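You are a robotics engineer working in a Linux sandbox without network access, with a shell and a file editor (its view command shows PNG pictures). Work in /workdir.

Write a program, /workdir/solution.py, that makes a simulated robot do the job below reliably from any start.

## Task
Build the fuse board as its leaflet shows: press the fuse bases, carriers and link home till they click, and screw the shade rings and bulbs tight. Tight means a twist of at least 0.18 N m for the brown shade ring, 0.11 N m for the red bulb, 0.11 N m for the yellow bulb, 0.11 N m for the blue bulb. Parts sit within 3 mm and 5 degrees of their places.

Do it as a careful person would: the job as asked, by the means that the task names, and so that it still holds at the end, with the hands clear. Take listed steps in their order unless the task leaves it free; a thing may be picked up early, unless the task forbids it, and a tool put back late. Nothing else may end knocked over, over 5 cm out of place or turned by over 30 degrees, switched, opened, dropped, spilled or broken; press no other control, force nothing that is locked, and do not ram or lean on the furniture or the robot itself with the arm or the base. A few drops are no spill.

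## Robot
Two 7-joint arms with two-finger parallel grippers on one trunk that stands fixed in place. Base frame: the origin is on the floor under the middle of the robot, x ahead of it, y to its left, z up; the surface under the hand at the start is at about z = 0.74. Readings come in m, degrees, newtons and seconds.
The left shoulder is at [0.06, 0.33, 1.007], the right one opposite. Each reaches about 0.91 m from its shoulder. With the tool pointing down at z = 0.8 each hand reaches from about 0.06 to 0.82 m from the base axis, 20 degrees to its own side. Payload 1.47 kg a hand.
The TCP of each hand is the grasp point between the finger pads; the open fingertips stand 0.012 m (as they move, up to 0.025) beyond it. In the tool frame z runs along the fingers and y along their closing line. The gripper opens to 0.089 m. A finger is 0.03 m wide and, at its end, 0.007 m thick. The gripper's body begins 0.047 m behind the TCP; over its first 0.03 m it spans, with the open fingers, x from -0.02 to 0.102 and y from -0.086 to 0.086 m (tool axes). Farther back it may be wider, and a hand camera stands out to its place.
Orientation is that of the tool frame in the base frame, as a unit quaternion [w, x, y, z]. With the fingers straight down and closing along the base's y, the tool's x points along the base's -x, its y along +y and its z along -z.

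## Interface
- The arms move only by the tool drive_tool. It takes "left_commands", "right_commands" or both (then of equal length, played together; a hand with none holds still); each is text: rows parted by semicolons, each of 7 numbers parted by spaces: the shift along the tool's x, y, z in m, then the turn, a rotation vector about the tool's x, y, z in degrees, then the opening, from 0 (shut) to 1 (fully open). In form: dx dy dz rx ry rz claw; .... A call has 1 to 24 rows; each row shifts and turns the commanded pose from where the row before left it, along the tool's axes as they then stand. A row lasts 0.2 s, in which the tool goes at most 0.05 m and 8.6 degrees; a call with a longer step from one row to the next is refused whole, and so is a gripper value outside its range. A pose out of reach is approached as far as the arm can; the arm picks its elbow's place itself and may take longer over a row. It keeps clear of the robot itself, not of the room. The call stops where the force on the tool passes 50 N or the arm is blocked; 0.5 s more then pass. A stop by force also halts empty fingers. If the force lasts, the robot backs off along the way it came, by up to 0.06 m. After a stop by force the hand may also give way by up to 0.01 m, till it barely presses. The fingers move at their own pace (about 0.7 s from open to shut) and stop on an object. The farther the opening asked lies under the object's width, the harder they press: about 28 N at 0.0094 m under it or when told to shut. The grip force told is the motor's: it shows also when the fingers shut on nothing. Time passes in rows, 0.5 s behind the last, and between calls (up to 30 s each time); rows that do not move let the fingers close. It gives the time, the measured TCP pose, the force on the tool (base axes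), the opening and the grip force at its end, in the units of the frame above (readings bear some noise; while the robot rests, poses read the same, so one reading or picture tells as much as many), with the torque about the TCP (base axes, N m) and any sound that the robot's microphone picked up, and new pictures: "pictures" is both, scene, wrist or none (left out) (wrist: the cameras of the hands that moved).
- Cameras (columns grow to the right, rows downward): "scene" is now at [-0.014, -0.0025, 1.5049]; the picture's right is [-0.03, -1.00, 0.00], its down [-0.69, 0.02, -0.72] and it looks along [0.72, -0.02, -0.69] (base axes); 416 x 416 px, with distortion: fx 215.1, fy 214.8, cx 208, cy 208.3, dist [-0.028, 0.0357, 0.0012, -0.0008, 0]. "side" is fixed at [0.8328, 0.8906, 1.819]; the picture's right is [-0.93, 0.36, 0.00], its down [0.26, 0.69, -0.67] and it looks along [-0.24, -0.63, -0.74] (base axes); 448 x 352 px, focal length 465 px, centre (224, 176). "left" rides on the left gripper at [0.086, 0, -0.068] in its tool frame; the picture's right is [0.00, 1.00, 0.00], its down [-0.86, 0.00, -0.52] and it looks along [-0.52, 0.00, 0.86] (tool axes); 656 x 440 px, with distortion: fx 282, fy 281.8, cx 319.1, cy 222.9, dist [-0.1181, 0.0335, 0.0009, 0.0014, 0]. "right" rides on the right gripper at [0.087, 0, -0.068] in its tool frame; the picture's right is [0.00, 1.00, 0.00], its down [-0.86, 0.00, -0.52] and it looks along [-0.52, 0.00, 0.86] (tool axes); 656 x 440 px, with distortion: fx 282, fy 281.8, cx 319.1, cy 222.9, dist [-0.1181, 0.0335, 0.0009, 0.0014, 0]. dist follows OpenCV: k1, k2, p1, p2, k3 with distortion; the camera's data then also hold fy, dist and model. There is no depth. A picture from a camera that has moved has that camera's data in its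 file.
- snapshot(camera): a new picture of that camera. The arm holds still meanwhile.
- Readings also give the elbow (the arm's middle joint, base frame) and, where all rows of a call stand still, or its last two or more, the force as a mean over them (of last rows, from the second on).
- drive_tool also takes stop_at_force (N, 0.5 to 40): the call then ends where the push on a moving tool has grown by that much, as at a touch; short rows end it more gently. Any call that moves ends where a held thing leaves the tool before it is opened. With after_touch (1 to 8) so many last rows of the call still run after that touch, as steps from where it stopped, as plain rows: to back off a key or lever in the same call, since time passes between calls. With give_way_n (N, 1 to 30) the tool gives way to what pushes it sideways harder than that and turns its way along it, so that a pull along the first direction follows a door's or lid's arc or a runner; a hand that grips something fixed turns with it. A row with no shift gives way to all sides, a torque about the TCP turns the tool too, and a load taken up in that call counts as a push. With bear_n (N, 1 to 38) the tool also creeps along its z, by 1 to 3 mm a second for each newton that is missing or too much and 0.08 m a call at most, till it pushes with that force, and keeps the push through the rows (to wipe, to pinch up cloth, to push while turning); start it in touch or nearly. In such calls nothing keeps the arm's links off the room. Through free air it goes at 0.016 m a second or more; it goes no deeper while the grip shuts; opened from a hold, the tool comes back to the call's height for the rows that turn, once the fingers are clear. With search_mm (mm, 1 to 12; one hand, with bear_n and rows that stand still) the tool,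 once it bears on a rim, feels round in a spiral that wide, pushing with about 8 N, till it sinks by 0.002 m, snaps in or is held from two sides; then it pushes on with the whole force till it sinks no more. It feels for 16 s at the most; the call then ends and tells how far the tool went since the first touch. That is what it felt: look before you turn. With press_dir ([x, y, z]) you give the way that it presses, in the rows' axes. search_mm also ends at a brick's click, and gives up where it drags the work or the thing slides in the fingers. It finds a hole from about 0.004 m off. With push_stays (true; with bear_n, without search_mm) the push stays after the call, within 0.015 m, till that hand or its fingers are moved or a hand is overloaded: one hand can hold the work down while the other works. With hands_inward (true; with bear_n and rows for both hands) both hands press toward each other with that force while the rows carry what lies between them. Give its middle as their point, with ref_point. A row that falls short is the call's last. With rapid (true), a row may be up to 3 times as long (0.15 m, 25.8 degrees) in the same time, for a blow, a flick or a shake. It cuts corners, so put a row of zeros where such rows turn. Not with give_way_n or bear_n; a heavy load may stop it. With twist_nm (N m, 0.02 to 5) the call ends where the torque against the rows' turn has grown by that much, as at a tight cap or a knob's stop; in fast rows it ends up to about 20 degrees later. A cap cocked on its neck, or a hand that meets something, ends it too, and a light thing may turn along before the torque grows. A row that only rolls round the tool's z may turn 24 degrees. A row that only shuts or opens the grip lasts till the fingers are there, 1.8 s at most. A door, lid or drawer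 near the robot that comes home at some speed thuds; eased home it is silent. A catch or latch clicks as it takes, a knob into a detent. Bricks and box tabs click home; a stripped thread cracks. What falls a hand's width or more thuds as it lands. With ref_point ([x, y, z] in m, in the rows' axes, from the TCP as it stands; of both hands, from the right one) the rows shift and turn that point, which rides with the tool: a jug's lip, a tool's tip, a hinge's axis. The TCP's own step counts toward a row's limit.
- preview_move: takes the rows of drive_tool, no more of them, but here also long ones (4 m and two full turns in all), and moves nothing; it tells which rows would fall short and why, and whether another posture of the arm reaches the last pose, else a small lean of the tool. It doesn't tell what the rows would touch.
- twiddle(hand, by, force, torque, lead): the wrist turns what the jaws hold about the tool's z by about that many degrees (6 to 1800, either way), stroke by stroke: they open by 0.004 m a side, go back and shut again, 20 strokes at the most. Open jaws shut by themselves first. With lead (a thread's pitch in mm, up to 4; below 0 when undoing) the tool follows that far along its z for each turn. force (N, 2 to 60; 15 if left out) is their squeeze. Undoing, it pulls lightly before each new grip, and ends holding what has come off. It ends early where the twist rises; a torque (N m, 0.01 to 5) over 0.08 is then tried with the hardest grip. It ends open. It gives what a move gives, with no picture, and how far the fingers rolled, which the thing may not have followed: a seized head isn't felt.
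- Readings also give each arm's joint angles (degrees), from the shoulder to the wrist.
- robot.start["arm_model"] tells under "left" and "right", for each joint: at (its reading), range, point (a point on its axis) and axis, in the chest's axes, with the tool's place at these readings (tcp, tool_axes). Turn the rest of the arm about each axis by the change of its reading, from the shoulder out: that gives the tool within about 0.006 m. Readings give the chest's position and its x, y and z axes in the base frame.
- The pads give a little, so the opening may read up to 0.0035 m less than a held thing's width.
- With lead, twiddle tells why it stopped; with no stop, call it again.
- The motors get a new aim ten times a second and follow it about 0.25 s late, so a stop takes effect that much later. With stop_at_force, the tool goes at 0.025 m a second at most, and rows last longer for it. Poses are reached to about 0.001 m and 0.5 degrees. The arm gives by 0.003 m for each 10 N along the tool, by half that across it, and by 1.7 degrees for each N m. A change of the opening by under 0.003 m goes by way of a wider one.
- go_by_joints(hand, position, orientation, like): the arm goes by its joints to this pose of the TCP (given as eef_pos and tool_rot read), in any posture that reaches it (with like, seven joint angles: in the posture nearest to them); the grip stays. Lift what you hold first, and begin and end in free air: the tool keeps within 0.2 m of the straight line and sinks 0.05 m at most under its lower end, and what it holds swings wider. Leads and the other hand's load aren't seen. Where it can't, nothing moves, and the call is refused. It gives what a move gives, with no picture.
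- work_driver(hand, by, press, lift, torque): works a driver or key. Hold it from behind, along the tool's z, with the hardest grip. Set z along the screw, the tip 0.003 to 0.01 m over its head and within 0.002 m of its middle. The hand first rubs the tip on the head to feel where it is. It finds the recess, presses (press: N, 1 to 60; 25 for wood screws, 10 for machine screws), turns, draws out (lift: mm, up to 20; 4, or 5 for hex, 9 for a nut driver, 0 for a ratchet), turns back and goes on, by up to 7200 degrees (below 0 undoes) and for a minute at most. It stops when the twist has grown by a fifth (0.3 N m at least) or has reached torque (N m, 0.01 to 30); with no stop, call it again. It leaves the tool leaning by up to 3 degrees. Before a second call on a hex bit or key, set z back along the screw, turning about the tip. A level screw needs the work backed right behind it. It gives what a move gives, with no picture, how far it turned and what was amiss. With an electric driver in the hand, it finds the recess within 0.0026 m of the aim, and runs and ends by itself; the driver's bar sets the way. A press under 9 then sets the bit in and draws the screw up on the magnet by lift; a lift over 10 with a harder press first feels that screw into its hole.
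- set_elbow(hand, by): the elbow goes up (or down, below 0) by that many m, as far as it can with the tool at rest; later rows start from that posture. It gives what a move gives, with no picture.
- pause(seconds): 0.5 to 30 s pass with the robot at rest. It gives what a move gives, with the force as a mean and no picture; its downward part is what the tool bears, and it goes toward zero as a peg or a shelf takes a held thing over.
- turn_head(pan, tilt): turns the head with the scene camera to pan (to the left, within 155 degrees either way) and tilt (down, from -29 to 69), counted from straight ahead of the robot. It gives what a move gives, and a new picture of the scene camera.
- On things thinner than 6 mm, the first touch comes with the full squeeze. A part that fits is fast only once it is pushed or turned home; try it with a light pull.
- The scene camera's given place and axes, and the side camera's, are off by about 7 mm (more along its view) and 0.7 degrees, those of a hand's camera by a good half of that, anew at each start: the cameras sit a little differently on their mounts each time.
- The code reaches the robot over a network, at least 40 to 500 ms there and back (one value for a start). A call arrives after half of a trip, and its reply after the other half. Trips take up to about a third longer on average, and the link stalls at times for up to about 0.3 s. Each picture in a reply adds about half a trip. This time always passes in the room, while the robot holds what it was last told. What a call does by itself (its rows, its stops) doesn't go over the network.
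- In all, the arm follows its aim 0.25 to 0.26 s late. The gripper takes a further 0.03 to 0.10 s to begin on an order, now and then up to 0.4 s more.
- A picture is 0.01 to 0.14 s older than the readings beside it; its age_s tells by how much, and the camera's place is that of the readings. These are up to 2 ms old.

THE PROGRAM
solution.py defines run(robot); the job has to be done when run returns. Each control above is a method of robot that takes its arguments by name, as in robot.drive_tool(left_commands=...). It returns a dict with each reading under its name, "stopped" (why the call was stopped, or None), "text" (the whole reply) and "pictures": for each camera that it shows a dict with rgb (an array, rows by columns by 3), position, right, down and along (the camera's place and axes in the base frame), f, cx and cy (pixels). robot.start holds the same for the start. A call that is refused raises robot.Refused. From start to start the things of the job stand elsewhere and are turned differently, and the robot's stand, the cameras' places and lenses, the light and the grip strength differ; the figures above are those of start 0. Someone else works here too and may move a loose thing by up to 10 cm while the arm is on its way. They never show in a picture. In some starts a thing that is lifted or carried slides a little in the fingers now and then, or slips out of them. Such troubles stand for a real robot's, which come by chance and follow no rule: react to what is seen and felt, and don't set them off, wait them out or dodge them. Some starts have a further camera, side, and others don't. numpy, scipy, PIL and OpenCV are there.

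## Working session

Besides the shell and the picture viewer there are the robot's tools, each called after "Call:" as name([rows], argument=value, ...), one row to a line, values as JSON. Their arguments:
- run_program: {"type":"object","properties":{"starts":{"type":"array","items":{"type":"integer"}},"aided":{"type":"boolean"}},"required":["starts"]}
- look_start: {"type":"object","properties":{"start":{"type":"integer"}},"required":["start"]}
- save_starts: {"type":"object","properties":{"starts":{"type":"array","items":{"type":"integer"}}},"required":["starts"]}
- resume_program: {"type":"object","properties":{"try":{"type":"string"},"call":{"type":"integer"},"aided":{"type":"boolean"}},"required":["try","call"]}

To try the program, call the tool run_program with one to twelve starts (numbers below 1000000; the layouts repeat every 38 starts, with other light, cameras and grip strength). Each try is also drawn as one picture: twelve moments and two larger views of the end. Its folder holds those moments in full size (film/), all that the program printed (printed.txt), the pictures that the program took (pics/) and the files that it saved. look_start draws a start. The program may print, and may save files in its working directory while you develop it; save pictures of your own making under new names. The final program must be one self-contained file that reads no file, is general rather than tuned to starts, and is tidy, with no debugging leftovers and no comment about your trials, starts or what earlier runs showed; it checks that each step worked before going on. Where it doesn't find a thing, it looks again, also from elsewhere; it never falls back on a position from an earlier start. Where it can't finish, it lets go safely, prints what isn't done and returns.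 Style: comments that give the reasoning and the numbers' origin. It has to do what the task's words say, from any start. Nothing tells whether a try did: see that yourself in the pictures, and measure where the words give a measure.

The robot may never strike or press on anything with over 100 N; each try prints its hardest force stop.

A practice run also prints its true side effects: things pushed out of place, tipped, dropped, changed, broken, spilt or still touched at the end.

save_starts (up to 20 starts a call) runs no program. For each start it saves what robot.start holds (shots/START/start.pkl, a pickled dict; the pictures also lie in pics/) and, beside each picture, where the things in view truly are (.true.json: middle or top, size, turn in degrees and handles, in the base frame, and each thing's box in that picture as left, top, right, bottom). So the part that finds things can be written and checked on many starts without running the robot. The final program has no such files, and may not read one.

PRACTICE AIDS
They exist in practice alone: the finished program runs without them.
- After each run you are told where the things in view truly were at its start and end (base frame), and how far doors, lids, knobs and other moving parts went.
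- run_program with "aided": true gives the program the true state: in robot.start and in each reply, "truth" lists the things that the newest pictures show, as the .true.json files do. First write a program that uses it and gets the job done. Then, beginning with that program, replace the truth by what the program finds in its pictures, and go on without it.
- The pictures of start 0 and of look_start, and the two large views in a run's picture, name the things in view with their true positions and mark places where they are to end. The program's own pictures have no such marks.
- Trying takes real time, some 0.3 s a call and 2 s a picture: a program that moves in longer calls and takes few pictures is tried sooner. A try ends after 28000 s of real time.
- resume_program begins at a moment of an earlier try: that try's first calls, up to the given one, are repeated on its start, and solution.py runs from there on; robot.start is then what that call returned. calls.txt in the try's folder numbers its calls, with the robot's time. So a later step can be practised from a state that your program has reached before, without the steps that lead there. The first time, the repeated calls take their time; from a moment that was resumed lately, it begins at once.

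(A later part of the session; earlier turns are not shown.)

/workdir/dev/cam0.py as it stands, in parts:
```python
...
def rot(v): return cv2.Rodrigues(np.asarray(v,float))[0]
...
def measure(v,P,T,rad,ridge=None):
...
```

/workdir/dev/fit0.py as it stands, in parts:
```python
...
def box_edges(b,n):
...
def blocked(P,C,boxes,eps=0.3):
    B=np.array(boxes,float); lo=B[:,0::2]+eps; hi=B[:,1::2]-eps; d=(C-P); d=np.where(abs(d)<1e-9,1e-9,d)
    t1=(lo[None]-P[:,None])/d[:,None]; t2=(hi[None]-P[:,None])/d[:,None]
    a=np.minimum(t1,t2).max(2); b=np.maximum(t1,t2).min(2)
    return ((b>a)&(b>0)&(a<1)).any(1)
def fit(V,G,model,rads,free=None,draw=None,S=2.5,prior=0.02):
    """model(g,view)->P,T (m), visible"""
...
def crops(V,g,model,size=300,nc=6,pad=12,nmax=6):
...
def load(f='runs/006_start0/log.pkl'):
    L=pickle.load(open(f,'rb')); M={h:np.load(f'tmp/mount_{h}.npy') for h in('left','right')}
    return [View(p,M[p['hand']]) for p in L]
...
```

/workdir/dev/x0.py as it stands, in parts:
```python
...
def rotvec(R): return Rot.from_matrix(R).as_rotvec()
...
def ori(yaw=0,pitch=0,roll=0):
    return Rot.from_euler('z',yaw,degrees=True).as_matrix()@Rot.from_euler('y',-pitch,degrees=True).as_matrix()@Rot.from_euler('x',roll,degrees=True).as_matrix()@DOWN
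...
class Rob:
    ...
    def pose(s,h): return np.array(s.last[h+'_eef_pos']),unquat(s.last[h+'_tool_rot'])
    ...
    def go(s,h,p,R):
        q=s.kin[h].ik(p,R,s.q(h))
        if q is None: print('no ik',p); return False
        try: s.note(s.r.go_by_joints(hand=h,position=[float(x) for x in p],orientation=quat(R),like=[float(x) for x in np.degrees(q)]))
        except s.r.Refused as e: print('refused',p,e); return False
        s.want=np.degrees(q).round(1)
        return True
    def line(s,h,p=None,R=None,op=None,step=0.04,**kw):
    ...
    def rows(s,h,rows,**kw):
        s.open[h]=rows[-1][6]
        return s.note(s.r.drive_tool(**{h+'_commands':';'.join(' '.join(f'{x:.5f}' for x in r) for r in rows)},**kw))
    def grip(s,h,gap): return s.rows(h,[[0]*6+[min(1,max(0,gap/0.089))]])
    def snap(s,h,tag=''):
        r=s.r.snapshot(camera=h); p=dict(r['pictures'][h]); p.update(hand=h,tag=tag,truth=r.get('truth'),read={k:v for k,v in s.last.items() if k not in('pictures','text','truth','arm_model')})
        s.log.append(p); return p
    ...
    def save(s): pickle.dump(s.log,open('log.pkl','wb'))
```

View /workdir/tmp/a.png

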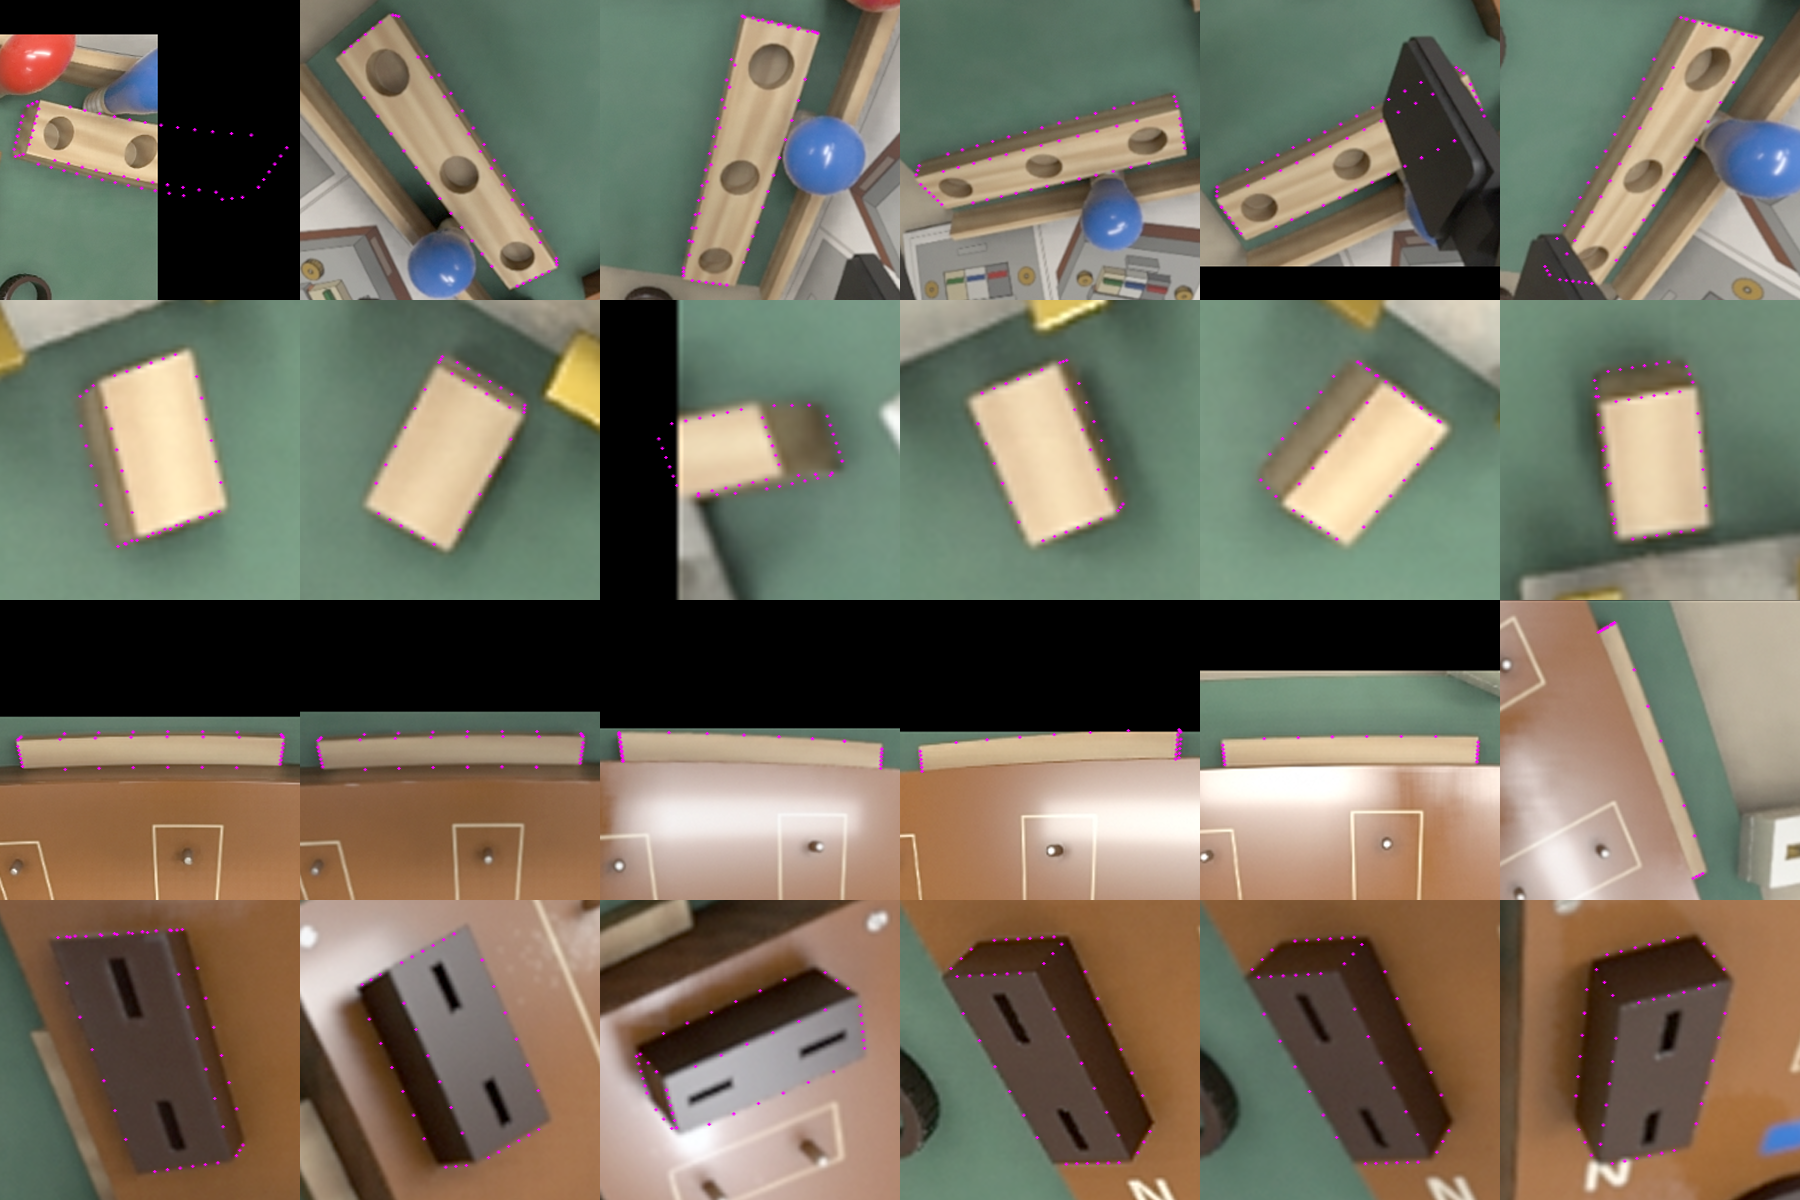

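```bash
cd /workdir; cat >> dev/fit0.py <<'E'
def pose_of(g):
    R=rot([0,0,np.radians(g['yaw'])])@rot([np.radians(g['a']),0,0])@rot([0,np.radians(g['b']),0]); return R,np.array([g['x'],g['y'],g['z']])
def boxmodel(fn,skip=()):
    def model(g,v,vis):
        B=fn(g); P,T,N1,N2=[np.vstack(x) for x in zip(*[box_edges(b,[4,8,3] if i<2 else [1,3,3]) for i,b in enumerate(B)])]; R,t=pose_of(g); ok=None
        if vis:
            C=(v.c*1000-t)@R; ok=((((C-P)*N1).sum(1)>0)|(((C-P)*N2).sum(1)>0))&~blocked(P,C,B)
            for i,b in enumerate(B):
                b=np.array(b); ins=((P>b[0::2]-.01)&(P<b[1::2]+.01)).all(1); cnt=ins.astype(int) if i==0 else cnt+ins
            ok&=cnt<2
        return (P@R.T+t)/1000,T@R.T,ok
    return model
def carrier(g):
    W,L,t=g['W']/2,g['L']/2,g['t']; z0=-g['H']/2; z1=z0+g['bl']
    return [[-W,W,-L,L,z1,z1+t],[-g['hw']/2,g['hw']/2,-g['hl']/2,g['hl']/2,z1+t,-z0]]+[[-g['bt']/2,g['bt']/2,s*g['by']-g['bw']/2,s*g['by']+g['bw']/2,z0,z1] for s in(-1,1)]
def base(g):
    W,L,H=g['W']/2,g['L']/2,g['H']/2; return [[-W,W,-L,L,-H,H]]
def revmodel(fn,n=24):
    """fn(g)->closed ccw profile list (r,z), sharp flags"""
    def model(g,v,vis):
        pr,sharp=fn(g); pr=np.array(pr,float); R,t=pose_of(g); C=(v.c*1000-t)@R
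        a=np.arange(n)*2*np.pi/n; P=[np.c_[r*np.cos(a),r*np.sin(a),a*0+z] for (r,z),s in zip(pr,sharp) if s]; T=[np.c_[-np.sin(a),np.cos(a),a*0]]*len(P); ok=[np.ones(n,bool)]*len(P)
        d=np.roll(pr,-1,0)-pr; d/=np.linalg.norm(d,axis=1)[:,None]+1e-9; m=(pr+np.roll(pr,-1,0))/2; rho=np.hypot(C[0],C[1]); a0=np.arctan2(C[1],C[0])
        m=np.vstack([pr*k+np.roll(pr,-1,0)*(1-k) for k in(.25,.75)]); d=np.vstack([d,d])
        c=(d[:,1]*m[:,0]-d[:,0]*(m[:,1]-C[2]))/(d[:,1]*rho+1e-9); good=(abs(c)<1)&(d[:,1]>0)
        for s in(-1,1):
            ph=a0+s*np.arccos(np.clip(c,-1,1)); P.append(np.c_[m[:,0]*np.cos(ph),m[:,0]*np.sin(ph),m[:,1]]); T.append(np.c_[d[:,0]*np.cos(ph),d[:,0]*np.sin(ph),d[:,1]]); ok.append(good)
        P=np.vstack(P);T=np.vstack(T);ok=np.concatenate(ok)
        if vis:
            u=C-P; u/=np.linalg.norm(u,axis=1)[:,None]; Q=P[:,None]+u[:,None]*np.arange(1,70,1.)[:,None]
            im=np.zeros((1000,400),np.uint8); cv2.fillPoly(im,[np.c_[pr[:,0]*10,pr[:,1]*10+500].round().astype(int)],1); im=cv2.erode(im,np.ones((5,5)))
            ok=ok&~im[np.clip(Q[...,2]*10+500,0,999).astype(int),np.clip(np.hypot(Q[...,0],Q[...,1])*10,0,399).astype(int)].any(1)
        return (P@R.T+t)/1000,T@R.T,ok
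    return model
E
cat > tmp/s2.py <<'E'
import sys; sys.path.insert(0,'/workdir/dev')
from fit0 import *
V=load(); VL=V[8:15]
ims=[]
P=lambda x,y,z,yaw,a,b:dict(x=x,y=y,z=z,yaw=yaw,a=a,b=b)
for name,p,d in [('link',P(593,261,763,65+180*0,0,-104),dict(W=22,L=52,H=36,t=6,bl=12,hw=12,hl=32,bt=3,bw=12,by=17)),
  ('small',P(777,377,764,-100,0,107),dict(W=25,L=52,H=38,t=8,bl=12,hw=13,hl=32,bt=3,bw=12,by=17)),
  ('med',P(681,390,766,91,0,-115),dict(W=31,L=66,H=38,t=8,bl=12,hw=13,hl=42,bt=3,bw=12,by=21)),
  ('large',P(657,268,768,157,0,33),dict(W=38,L=82,H=38,t=8,bl=12,hw=13,hl=52,bt=3,bw=12,by=26))]:
    best=None
    for sg in(1,-1):
        G={**p,**d}; G['b']*=sg; m=boxmodel(carrier)
        sc=np.mean([ (lambda P,T,ok:(measure(v,P,T,2)[2]*ok).sum()/ok.sum())(*m(G,v,True)) for v in VL])
        if best is None or sc>best[0]: best=(sc,G)
    print(name); g=fit(VL,best[1],m,[4,3,3,2,2]); ims.append(crops(VL,g,m))
for G in [{**P(542,322,767,-87,0,0),**dict(W=40,L=86,H=30)},{**P(546,380,763,87,0,0),**dict(W=27,L=56,H=22)}]:
    m=boxmodel(base); g=fit(VL,G,m,[4,3,2])
cv2.imwrite('tmp/a.png',np.vstack(ims))
E
time python3 tmp/s2.py
```

```text
link
0.28 607 {'x': 592.5, 'y': 260.72, 'z': 762.75, 'yaw': 65.25, 'a': -0.93, 'b': 105.03, 'W': 20.86, 'L': 51.52, 'H': 34.76, 't': 5.0, 'bl': 11.97, 'hw': 14.95, 'hl': 30.34, 'bt': 0.42, 'bw': 11.25, 'by': 16.5}
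small
0.21 538 {'x': 776.78, 'y': 377.01, 'z': 764.22, 'yaw': -99.47, 'a': 0.24, 'b': -106.84, 'W': 23.17, 'L': 51.5, 'H': 36.92, 't': 7.42, 'bl': 11.77, 'hw': 11.33, 'hl': 33.14, 'bt': 0.29, 'bw': 11.78, 'by': 16.76}
med
0.26 575 {'x': 680.89, 'y': 390.73, 'z': 766.4, 'yaw': 90.92, 'a': -0.34, 'b': 114.72, 'W': 29.67, 'L': 65.36, 'H': 37.14, 't': 7.42, 'bl': 11.68, 'hw': 10.1, 'hl': 42.61, 'bt': 0.22, 'bw': 11.19, 'by': 21.06}
large
0.24 496 {'x': 657.14, 'y': 267.6, 'z': 767.34, 'yaw': 156.97, 'a': 0.0, 'b': 31.66, 'W': 37.4, 'L': 81.68, 'H': 36.3, 't': 6.09, 'bl': 13.34, 'hw': 12.69, 'hl': 51.79, 'bt': 3.0, 'bw': 12.0, 'by': 26.0}
0.16 276 {'x': 541.35, 'y': 322.24, 'z': 767.1, 'yaw': -86.82, 'a': -0.43, 'b': -0.1, 'W': 40.14, 'L': 85.82, 'H': 28.98}
0.24 235 {'x': 545.44, 'y': 380.52, 'z': 762.9, 'yaw': 87.46, 'a': 0.52, 'b': -0.68, 'W': 27.0, 'L': 55.93, 'H': 21.68}
real	0m21.804s
user	0m27.313s
sys	0m0.212s
```

View /workdir/tmp/a.png

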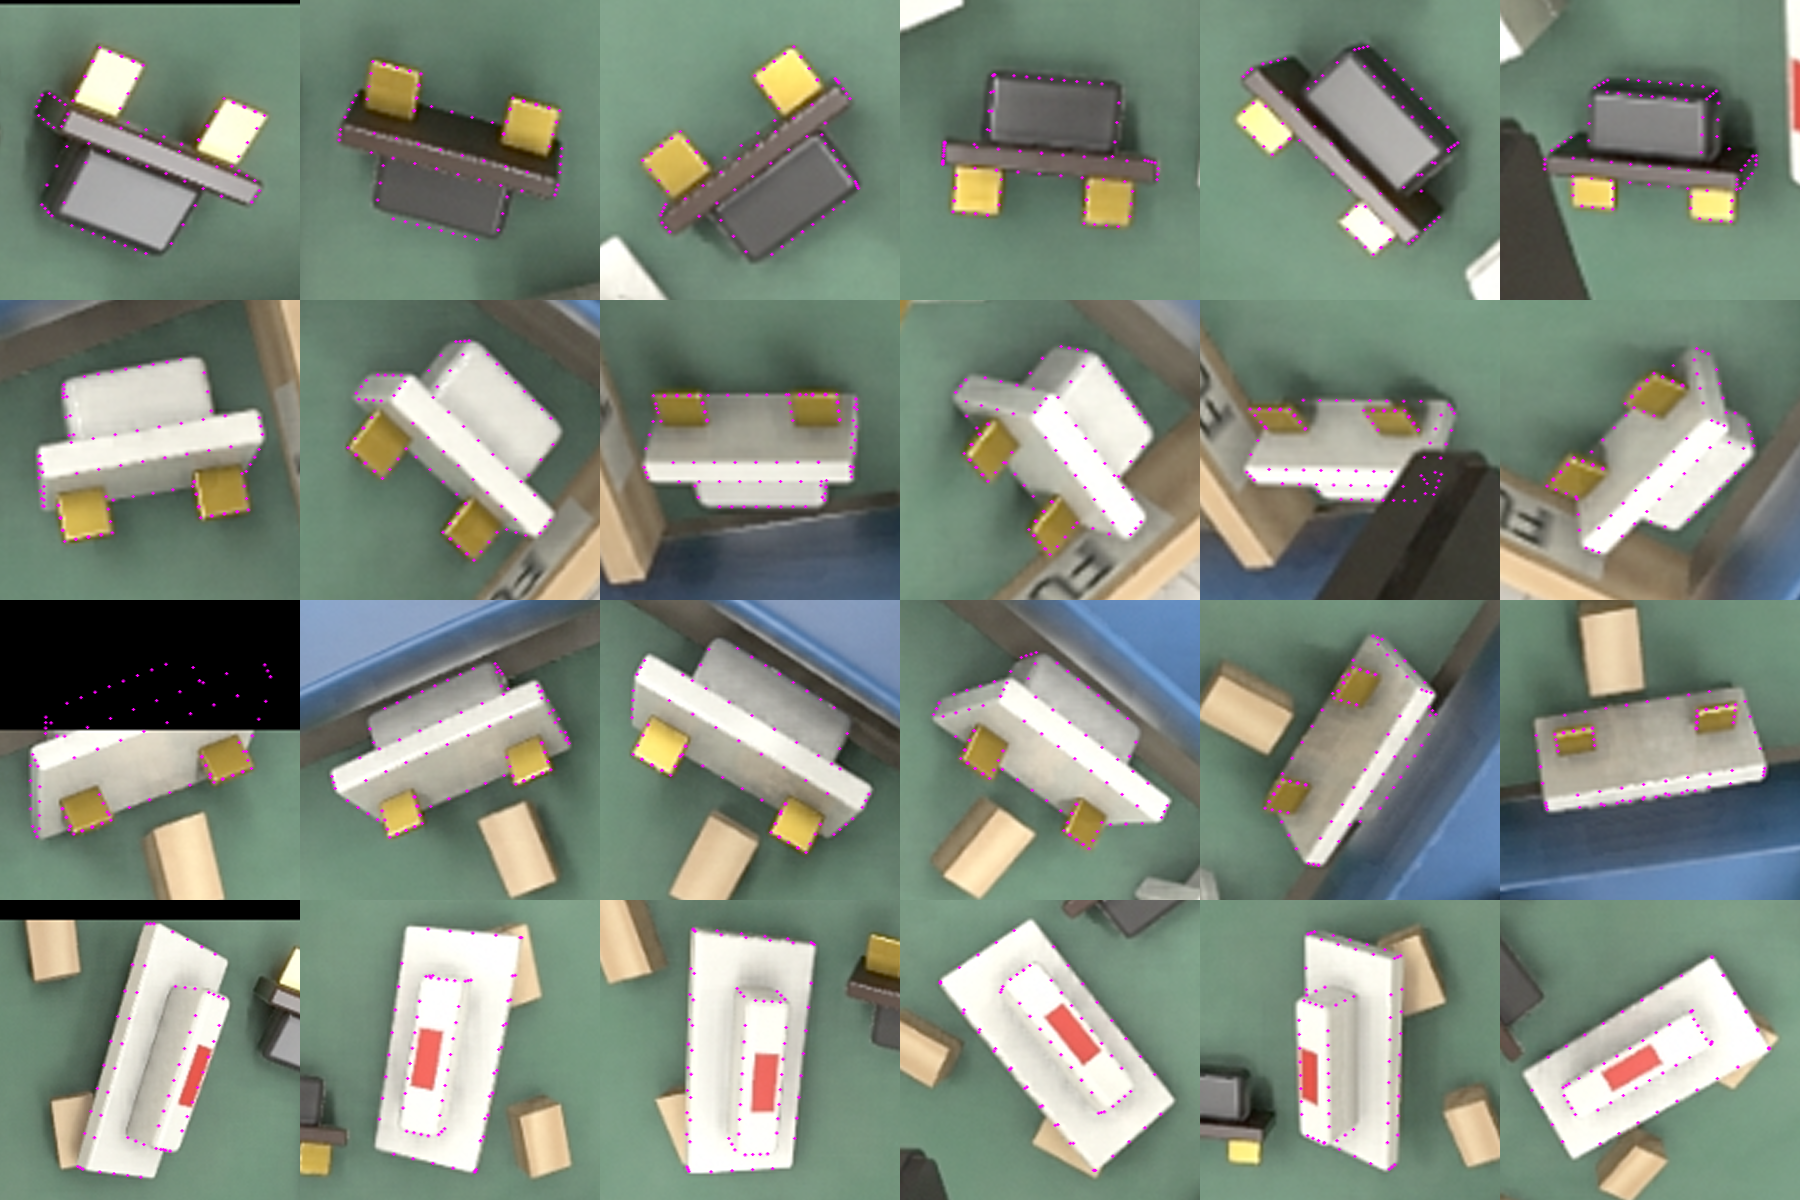

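```bash
cd /workdir; cat > tmp/s3.py <<'E'
import sys; sys.path.insert(0,'/workdir/dev')
from fit0 import *
V=load(); VR=V[23:]+[V[15],V[21],V[22]]
ims=[]
P=lambda x,y,z,yaw=0,a=0,b=0:dict(x=x,y=y,z=z,yaw=yaw,a=a,b=b)
def holder(g): return [(0,0),(g['rf'],0),(g['rf'],g['hf']),(g['ro'],g['hf']),(g['ro'],g['h']),(g['ri'],g['h']),(g['ri'],g['d']),(4,g['d']),(0,g['d'])],[0,1,1,0,1,1,0,1,0]
for y in(105,18,-69.2):
    G={**P(633+56,5.2+y,782),**dict(rf=24,hf=6,ro=19,h=40,ri=15,d=16)}; m=revmodel(holder); VV=V[:8]+V[15:23]
    g=fit(VV,G,m,[5,4,3,2,2],free='x y rf hf ro h ri d'.split())
ims.append(crops(VV,g,m))
def dome(g): return [(g['ri'],-12),(g['r0'],-12),(g['r1'],-6),(g['r2'],0),(g['r3'],6),(g['r4'],12),(g['ri'],12)],[1,1,0,0,0,1,1]
G={**P(548,-210,764),**dict(ri=20,r0=27,r1=28.5,r2=28.5,r3=27,r4=25)}; m=revmodel(dome); g=fit(VR,G,m,[4,3,2,2],free='x y z ri r0 r1 r2 r3 r4'.split()); ims.append(crops(VR,g,m))
def ring(g): return [(g['ri'],-g['h']),(g['ro'],-g['h']),(g['ro'],g['h']),(g['ri'],g['h'])],[1,1,1,1]
G={**P(617,-226,758.5),**dict(ri=20,ro=25,h=6.5)}; m=revmodel(ring); g=fit(VR,G,m,[4,3,2,2],free='x y z ri ro h'.split()); ims.append(crops(VR,g,m))
def bulb(g):
    a=np.radians([-30,-15,0,15,30,45,60,75,90])
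    return [(0,-36.5),(g['r0'],-36.5),(g['rc'],-32),(g['rc'],-16),(g['rn'],-12),(g['rm'],-4)]+[(g['R']*np.cos(t),g['zc']+g['R']*np.sin(t)) for t in a],[0]*15
for p in (P(573,-295,788.5),P(792,-141,788.5)):
  G={**p,**dict(r0=9,rc=13,rn=14,rm=16,R=22,zc=14.5)}; m=revmodel(bulb); VV=VR+V[:8]; g=fit(VV,G,m,[4,3,2,2],free='x y r0 rc rn rm R zc'.split())
ims.append(crops(VV,g,m))
cv2.imwrite('tmp/a.png',np.vstack(ims))
E
time python3 tmp/s3.py
```

```text
0.22 1508 {'x': 688.04, 'y': 110.51, 'rf': 23.95, 'hf': 6.46, 'ro': 18.32, 'h': 40.9, 'ri': 14.28, 'd': 19.97}
0.25 1584 {'x': 688.01, 'y': 23.32, 'rf': 23.94, 'hf': 6.67, 'ro': 18.62, 'h': 40.9, 'ri': 14.3, 'd': 20.15}
0.26 1489 {'x': 688.01, 'y': -63.77, 'rf': 23.89, 'hf': 6.81, 'ro': 18.54, 'h': 40.94, 'ri': 14.29, 'd': 20.11}
0.23 586 {'x': 547.98, 'y': -209.84, 'z': 764.13, 'ri': 19.34, 'r0': 28.24, 'r1': 28.72, 'r2': 28.62, 'r3': 27.72, 'r4': 25.23}
0.3 663 {'x': 617.01, 'y': -225.77, 'z': 758.57, 'ri': 19.19, 'ro': 24.49, 'h': 5.92}
0.25 319 {'x': 573.13, 'y': -294.81, 'r0': 0.09, 'rc': 12.82, 'rn': 13.66, 'rm': 16.84, 'R': 22.58, 'zc': 14.54}
0.31 311 {'x': 791.64, 'y': -140.51, 'r0': 7.26, 'rc': 13.05, 'rn': 13.91, 'rm': 16.64, 'R': 22.05, 'zc': 14.88}
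real	0m11.923s
user	0m17.390s
sys	0m0.240s
```

View /workdir/tmp/a.png

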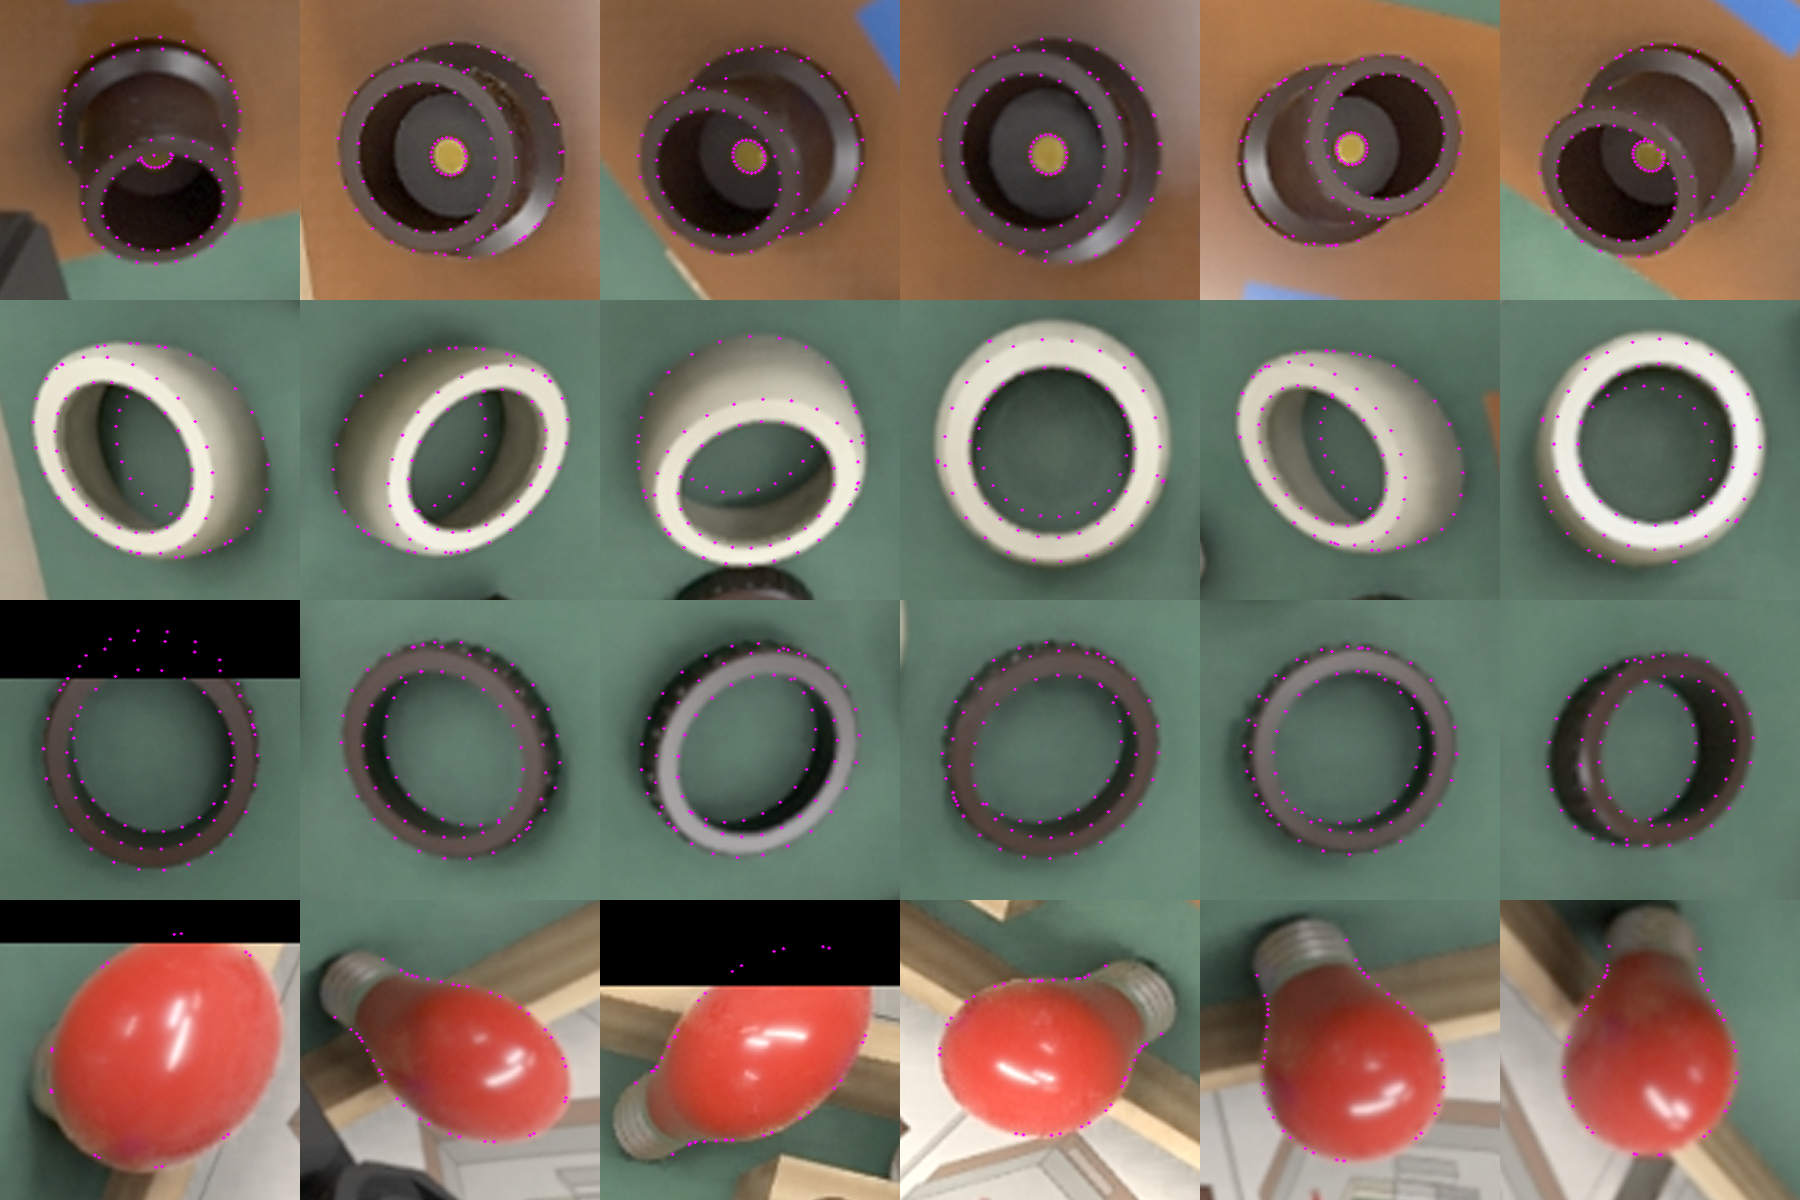

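```bash
cd /workdir; cat >> dev/x0.py <<'E'
def ext(gap): return 0.012+np.sqrt(0.055**2-(0.035465-(0.0889-gap)/2)**2)-0.042039
def exact(r,h,p,R,**kw):
    r.line(h,p,R,**kw)
    for i in range(2):
        p0,R0=r.pose(h)
        if np.linalg.norm(p0-p)<3e-4 and np.linalg.norm(rotvec(R0.T@R))<0.004: break
        r.line(h,p,R)
def brief(r,h,tag=''):
    l=r.last; print(tag,np.round(np.array(l[h+'_eef_pos'])*1000,1),'F',l[h+'_wrist_force'],'T',l[h+'_torque'],'gap',l[h+'_finger_gap'],l[h+'_finger_force'])
def down(r,h,d):
    R=r.pose(h)[1]; return r.rows(h,[[*(R.T@[0,0,-d]),0,0,0,r.open[h]]])
def tr(s,name):
    return [(t['centre'],t['yaw'],t['tilt']) for t in s['truth'] if name in t['name']]
E
cat dev/x0.py > solution.py; cat >> solution.py <<'E'
def run(robot):
    r=Rob(robot); up=np.array([0,0,1.]); h='left'
    R=ori(3.2); p=np.array([0.5414,0.3222,0.752+0.012+ext(0.04)])
    r.go(h,p+0.1*up,ori(3.2+180*0) if 0 else ori(183.2)); R=ori(183.2); r.grip(h,0.054); exact(r,h,p+0.04*up,R); exact(r,h,p,R); brief(r,h,'at base')
    r.grip(h,0); brief(r,h,'gripped'); r.line(h,p+0.1*up,R); r.snap(h,'base held')
    t=np.array([0.588,0.1103,0.782+0.012+ext(0.04)]); R=ori(180)
    r.line(h,t+0.06*up,R); exact(r,h,t+0.014*up,R); r.snap(h,'base over')
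    for i in range(20):
        x=down(r,h,0.001); brief(r,h,f'dz {1000*(r.pose(h)[0][2]-t[2]):.1f}')
        if r.last[h+'_wrist_force'][2]>30: break
    r.grip(h,0.06); r.line(h,t+0.08*up); print(tr(r.snap(h,'base done'),'large fuse base'))
    # carrier by the handle's ends
    Rc=rot([0,0,np.radians(157)])@rot([0,np.radians(33),0]); c=np.array([0.6571,0.2676,0.7675])
    Rg=np.diag([1.,-1,-1])@rot([0,0,0]); Rg=rot([0,np.radians(-20),0])@Rg; pg=np.array([0,0,0.012])-Rg[:,2]*(ext(0.052)-0.006)
    R=Rc@Rg; p=c+Rc@pg; print(R.round(2))
    r.go(h,p-0.1*R[:,2],R); r.grip(h,0.066); exact(r,h,p-0.04*R[:,2],R); r.snap(h,'pre'); exact(r,h,p,R); brief(r,h,'at carrier'); r.grip(h,0); brief(r,h,'gripped')
    r.line(h,p+0.1*up,R); r.snap(h,'carrier held')
    Rc=rot([0,0,np.radians(90)]); c=np.array([0.588,0.1103,0.782+0.030+0.007]); R=Rc@Rg; t=c+Rc@pg
    r.go(h,t+0.06*up,R); exact(r,h,t+0.016*up,R); r.snap(h,'carrier over')
    for i in range(22):
        x=down(r,h,0.001); brief(r,h,f'dz {1000*(r.pose(h)[0][2]-t[2]):.1f}')
        if r.last[h+'_wrist_force'][2]>30: break
    r.grip(h,0.066); r.line(h,t+0.08*up); print(tr(r.snap(h,'carrier done'),'large fuse carrier'))
    r.go(h,[0.4,0.3,1.0],ori(60))
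    h='right'; H=np.array([0.688,0.0233,0.782])
    R=ori(-60); p=np.array([0.548,-0.2098,0.752+0.005+ext(0.057)])
    r.go(h,p+0.1*up,R); r.grip(h,0.075); exact(r,h,p,R); r.grip(h,0); brief(r,h,'dome gripped'); r.line(h,p+0.12*up,R); r.snap(h,'dome held')
    t=H+up*(0.005+ext(0.057)); R=ori(0); r.line(h,t+0.08*up,R); exact(r,h,t+0.046*up,R); r.snap(h,'dome over')
    for i in range(18):
        x=down(r,h,0.003); brief(r,h,f'dz {1000*(r.pose(h)[0][2]-t[2]):.1f}')
        if r.last[h+'_wrist_force'][2]>12: break
    r.grip(h,0.07); r.line(h,t+0.1*up); print(tr(r.snap(h,'dome done'),'dome'))
    R=ori(-90); p=np.array([0.617,-0.2258,0.752+0.003+ext(0.05)])
    r.go(h,p+0.13*up,R); r.grip(h,0.066); exact(r,h,p,R); r.grip(h,0); brief(r,h,'ring gripped'); r.line(h,p+0.12*up,R); r.snap(h,'ring held')
    t=H+up*(0.003+ext(0.05)); R=ori(0); r.line(h,t+0.08*up,R); exact(r,h,t+0.046*up,R); r.snap(h,'ring over')
    for i in range(24):
        x=down(r,h,0.001); brief(r,h,f'dz {1000*(r.pose(h)[0][2]-t[2]):.1f}')
        if r.last[h+'_wrist_force'][2]>6: break
    for i in range(5):
        r.rows(h,[[0,0,0.0001,0,0,20,0]]*3); brief(r,h,f'turn dz {1000*(r.pose(h)[0][2]-t[2]):.1f}')
    r.save()
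E
```

```text
(no output)
```

Call:
run_program(starts=[0], aided=true)

```text
start 0: the program ran to its end; ended at 174 s after 157 calls; force stops 0; side effects: lamp ring is still touched; picture: runs/007_start0/film.png
truly, at the start (base frame, m): cream lamp dome middle [0.548, -0.21, 0.764], turned 90.0 degrees; cream lamp dome middle [0.62, -0.446, 0.752], turned 136.0 degrees; cream lamp dome middle [0.466, -0.328, 0.758], turned -65.0 degrees; large fuse base middle [0.542, 0.322, 0.767], turned -87.0 degrees; large fuse carrier middle [0.657, 0.268, 0.768], turned 157.0 degrees; brown shade ring middle [0.407, -0.103, 0.746], turned -6.0 degrees; red bulb middle [0.792, -0.141, 0.789], turned 171.0 degrees; medium fuse base middle [0.464, 0.079, 0.76], turned -111.0 degrees; medium fuse carrier middle [0.681, 0.39, 0.766], turned 91.0 degrees; brown shade ring middle [0.719, -0.447, 0.746], turned -38.0 degrees; yellow bulb middle [0.573, -0.295, 0.789], turned 54.0 degrees; small fuse base middle [0.546, 0.38, 0.763], turned 87.0 degrees; small fuse carrier middle [0.777, 0.377, 0.764], turned -100.0 degrees; brown shade ring middle [0.617, -0.226, 0.758], turned -89.0 degrees; blue bulb middle [0.798, -0.241, 0.789], turned 164.0 degrees; black neutral link middle [0.593, 0.261, 0.763], turned 65.0 degrees
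truly, at the end (base frame, m): cream lamp dome middle [0.688, 0.023, 0.794], turned 151.0 degrees; cream lamp dome middle [0.62, -0.446, 0.752], turned 136.0 degrees; cream lamp dome middle [0.466, -0.328, 0.758], turned -65.0 degrees; large fuse base middle [0.588, 0.11, 0.797], turned -90.0 degrees; large fuse carrier middle [0.588, 0.11, 0.821], turned 90.0 degrees; brown shade ring middle [0.407, -0.103, 0.746], turned -6.0 degrees; red bulb middle [0.792, -0.141, 0.789], turned 171.0 degrees; medium fuse base middle [0.463, 0.079, 0.76], turned -111.0 degrees; medium fuse carrier middle [0.681, 0.39, 0.766], turned 91.0 degrees; brown shade ring middle [0.719, -0.447, 0.746], turned -38.0 degrees; yellow bulb middle [0.573, -0.295, 0.789], turned 54.0 degrees; small fuse base middle [0.546, 0.38, 0.763], turned 87.0 degrees; small fuse carrier middle [0.777, 0.377, 0.764], turned -100.0 degrees; brown shade ring middle [0.687, 0.023, 0.818], turned 64.0 degrees; blue bulb middle [0.798, -0.241, 0.789], turned 164.0 degrees; black neutral link middle [0.593, 0.261, 0.763], turned 65.0 degrees
f: [330.0, -30.0]"]
dz 34.5 [686.9  23.  842.1] F [3.6, 0.2, 2.0] T [0.02, -0.08, 0.03] gap 0.05 27.6
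   >>  ["right joints allow a turn about the tool's z of: [330.0, -30.0]"]
dz 33.9 [687.1  23.1 841.5] F [2.7, 1.1, 1.2] T [0.02, -0.11, -0.01] gap 0.05 28.1
   >>  ["right joints allow a turn about the tool's z of: [330.0, -30.0]"]
dz 32.0 [687.3  23.  839.6] F [4.3, 0.9, 0.8] T [0.04, -0.07, -0.01] gap 0.05 28.5
   >>  ["right joints allow a turn about the tool's z of: [330.0, -30.0]"]
dz 30.7 [687.   22.8 838.3] F [3.9, 1.5, 0.2] T [0.03, -0.05, 0.02] gap 0.05 27.6
   >>  ["right joints allow a turn about the tool's z of: [330.0, -30.0]"]
dz 30.7 [687.   22.8 838.3] F [5.4, 1.6, -0.2] T [-0.03, -0.06, -0.01] gap 0.05 27.3
   >>  ["right joints allow a turn about the tool's z of: [330.0, -30.0]"]
dz 30.7 [686.9  22.8 838.3] F [3.7, 2.1, 0.7] T [-0.1, -0.07, 0.01] gap 0.05 27.5
   >>  ["right joints allow a turn about the tool's z of: [330.0, -30.0]"]
dz 30.7 [686.8  22.8 838.3] F [3.6, 1.2, 3.6] T [-0.11, 0.0, -0.02] gap 0.05 27.6
   >>  ["right joints allow a turn about the tool's z of: [330.0, -30.0]"]
dz 30.7 [686.8  22.8 838.3] F [3.4, 0.4, 4.5] T [-0.25, 0.04, -0.05] gap 0.05 27.6
   >>  ["right joints allow a turn about the tool's z of: [330.0, -30.0]"]
dz 30.6 [686.7  22.9 838.2] F [3.4, 2.1, 4.9] T [-0.42, -0.05, -0.01] gap 0.05 28.1
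   >>  ["right joints allow a turn about the tool's z of: [330.0, -30.0]"]
dz 30.6 [686.7  22.9 838.2] F [2.7, 0.8, 5.9] T [-0.33, -0.09, 0.02] gap 0.05 27.5
   >>  ["right joints allow a turn about the tool's z of: [330.0, -30.0]"]
dz 30.6 [686.7  22.9 838.2] F [-1.6, -1.4, 7.7] T [-0.22, -0.03, 0.01] gap 0.05 27.8
   >>  ["right joints allow a turn about the tool's z of: [270.0, -90.0]"]
turn dz 29.8 [687.   23.3 837.4] F [1.6, 2.4, 6.4] T [0.04, 0.0, 0.02] gap 0.05 27.9
   >>  ["right joints allow a turn about the tool's z of: [210.0, -150.0]"]
turn dz 29.4 [687.7  23.3 837. ] F [-2.7, -1.5, 7.0] T [-0.12, -0.16, 0.0] gap 0.05 28.2
   >>  ["right joints allow a turn about the tool's z of: [150.0, -210.0]"]
turn dz 28.9 [687.8  22.9 836.5] F [4.3, 1.2, 7.0] T [-0.18, -0.01, 0.03] gap 0.05 28.2
   >>  ["right joints allow a turn about the tool's z of: [90.0, -270.0]"]
turn dz 28.2 [687.4  22.6 835.8] F [0.0, -1.3, 7.1] T [-0.06, -0.04, 0.02] gap 0.05 27.3
   >>  ["right joints allow a turn about the tool's z of: [30.0, -330.0]"]
turn dz 27.7 [686.9  22.5 835.3] F [1.4, -0.7, 8.5] T [-0.04, 0.02, 0.05] gap 0.05 27.6
```

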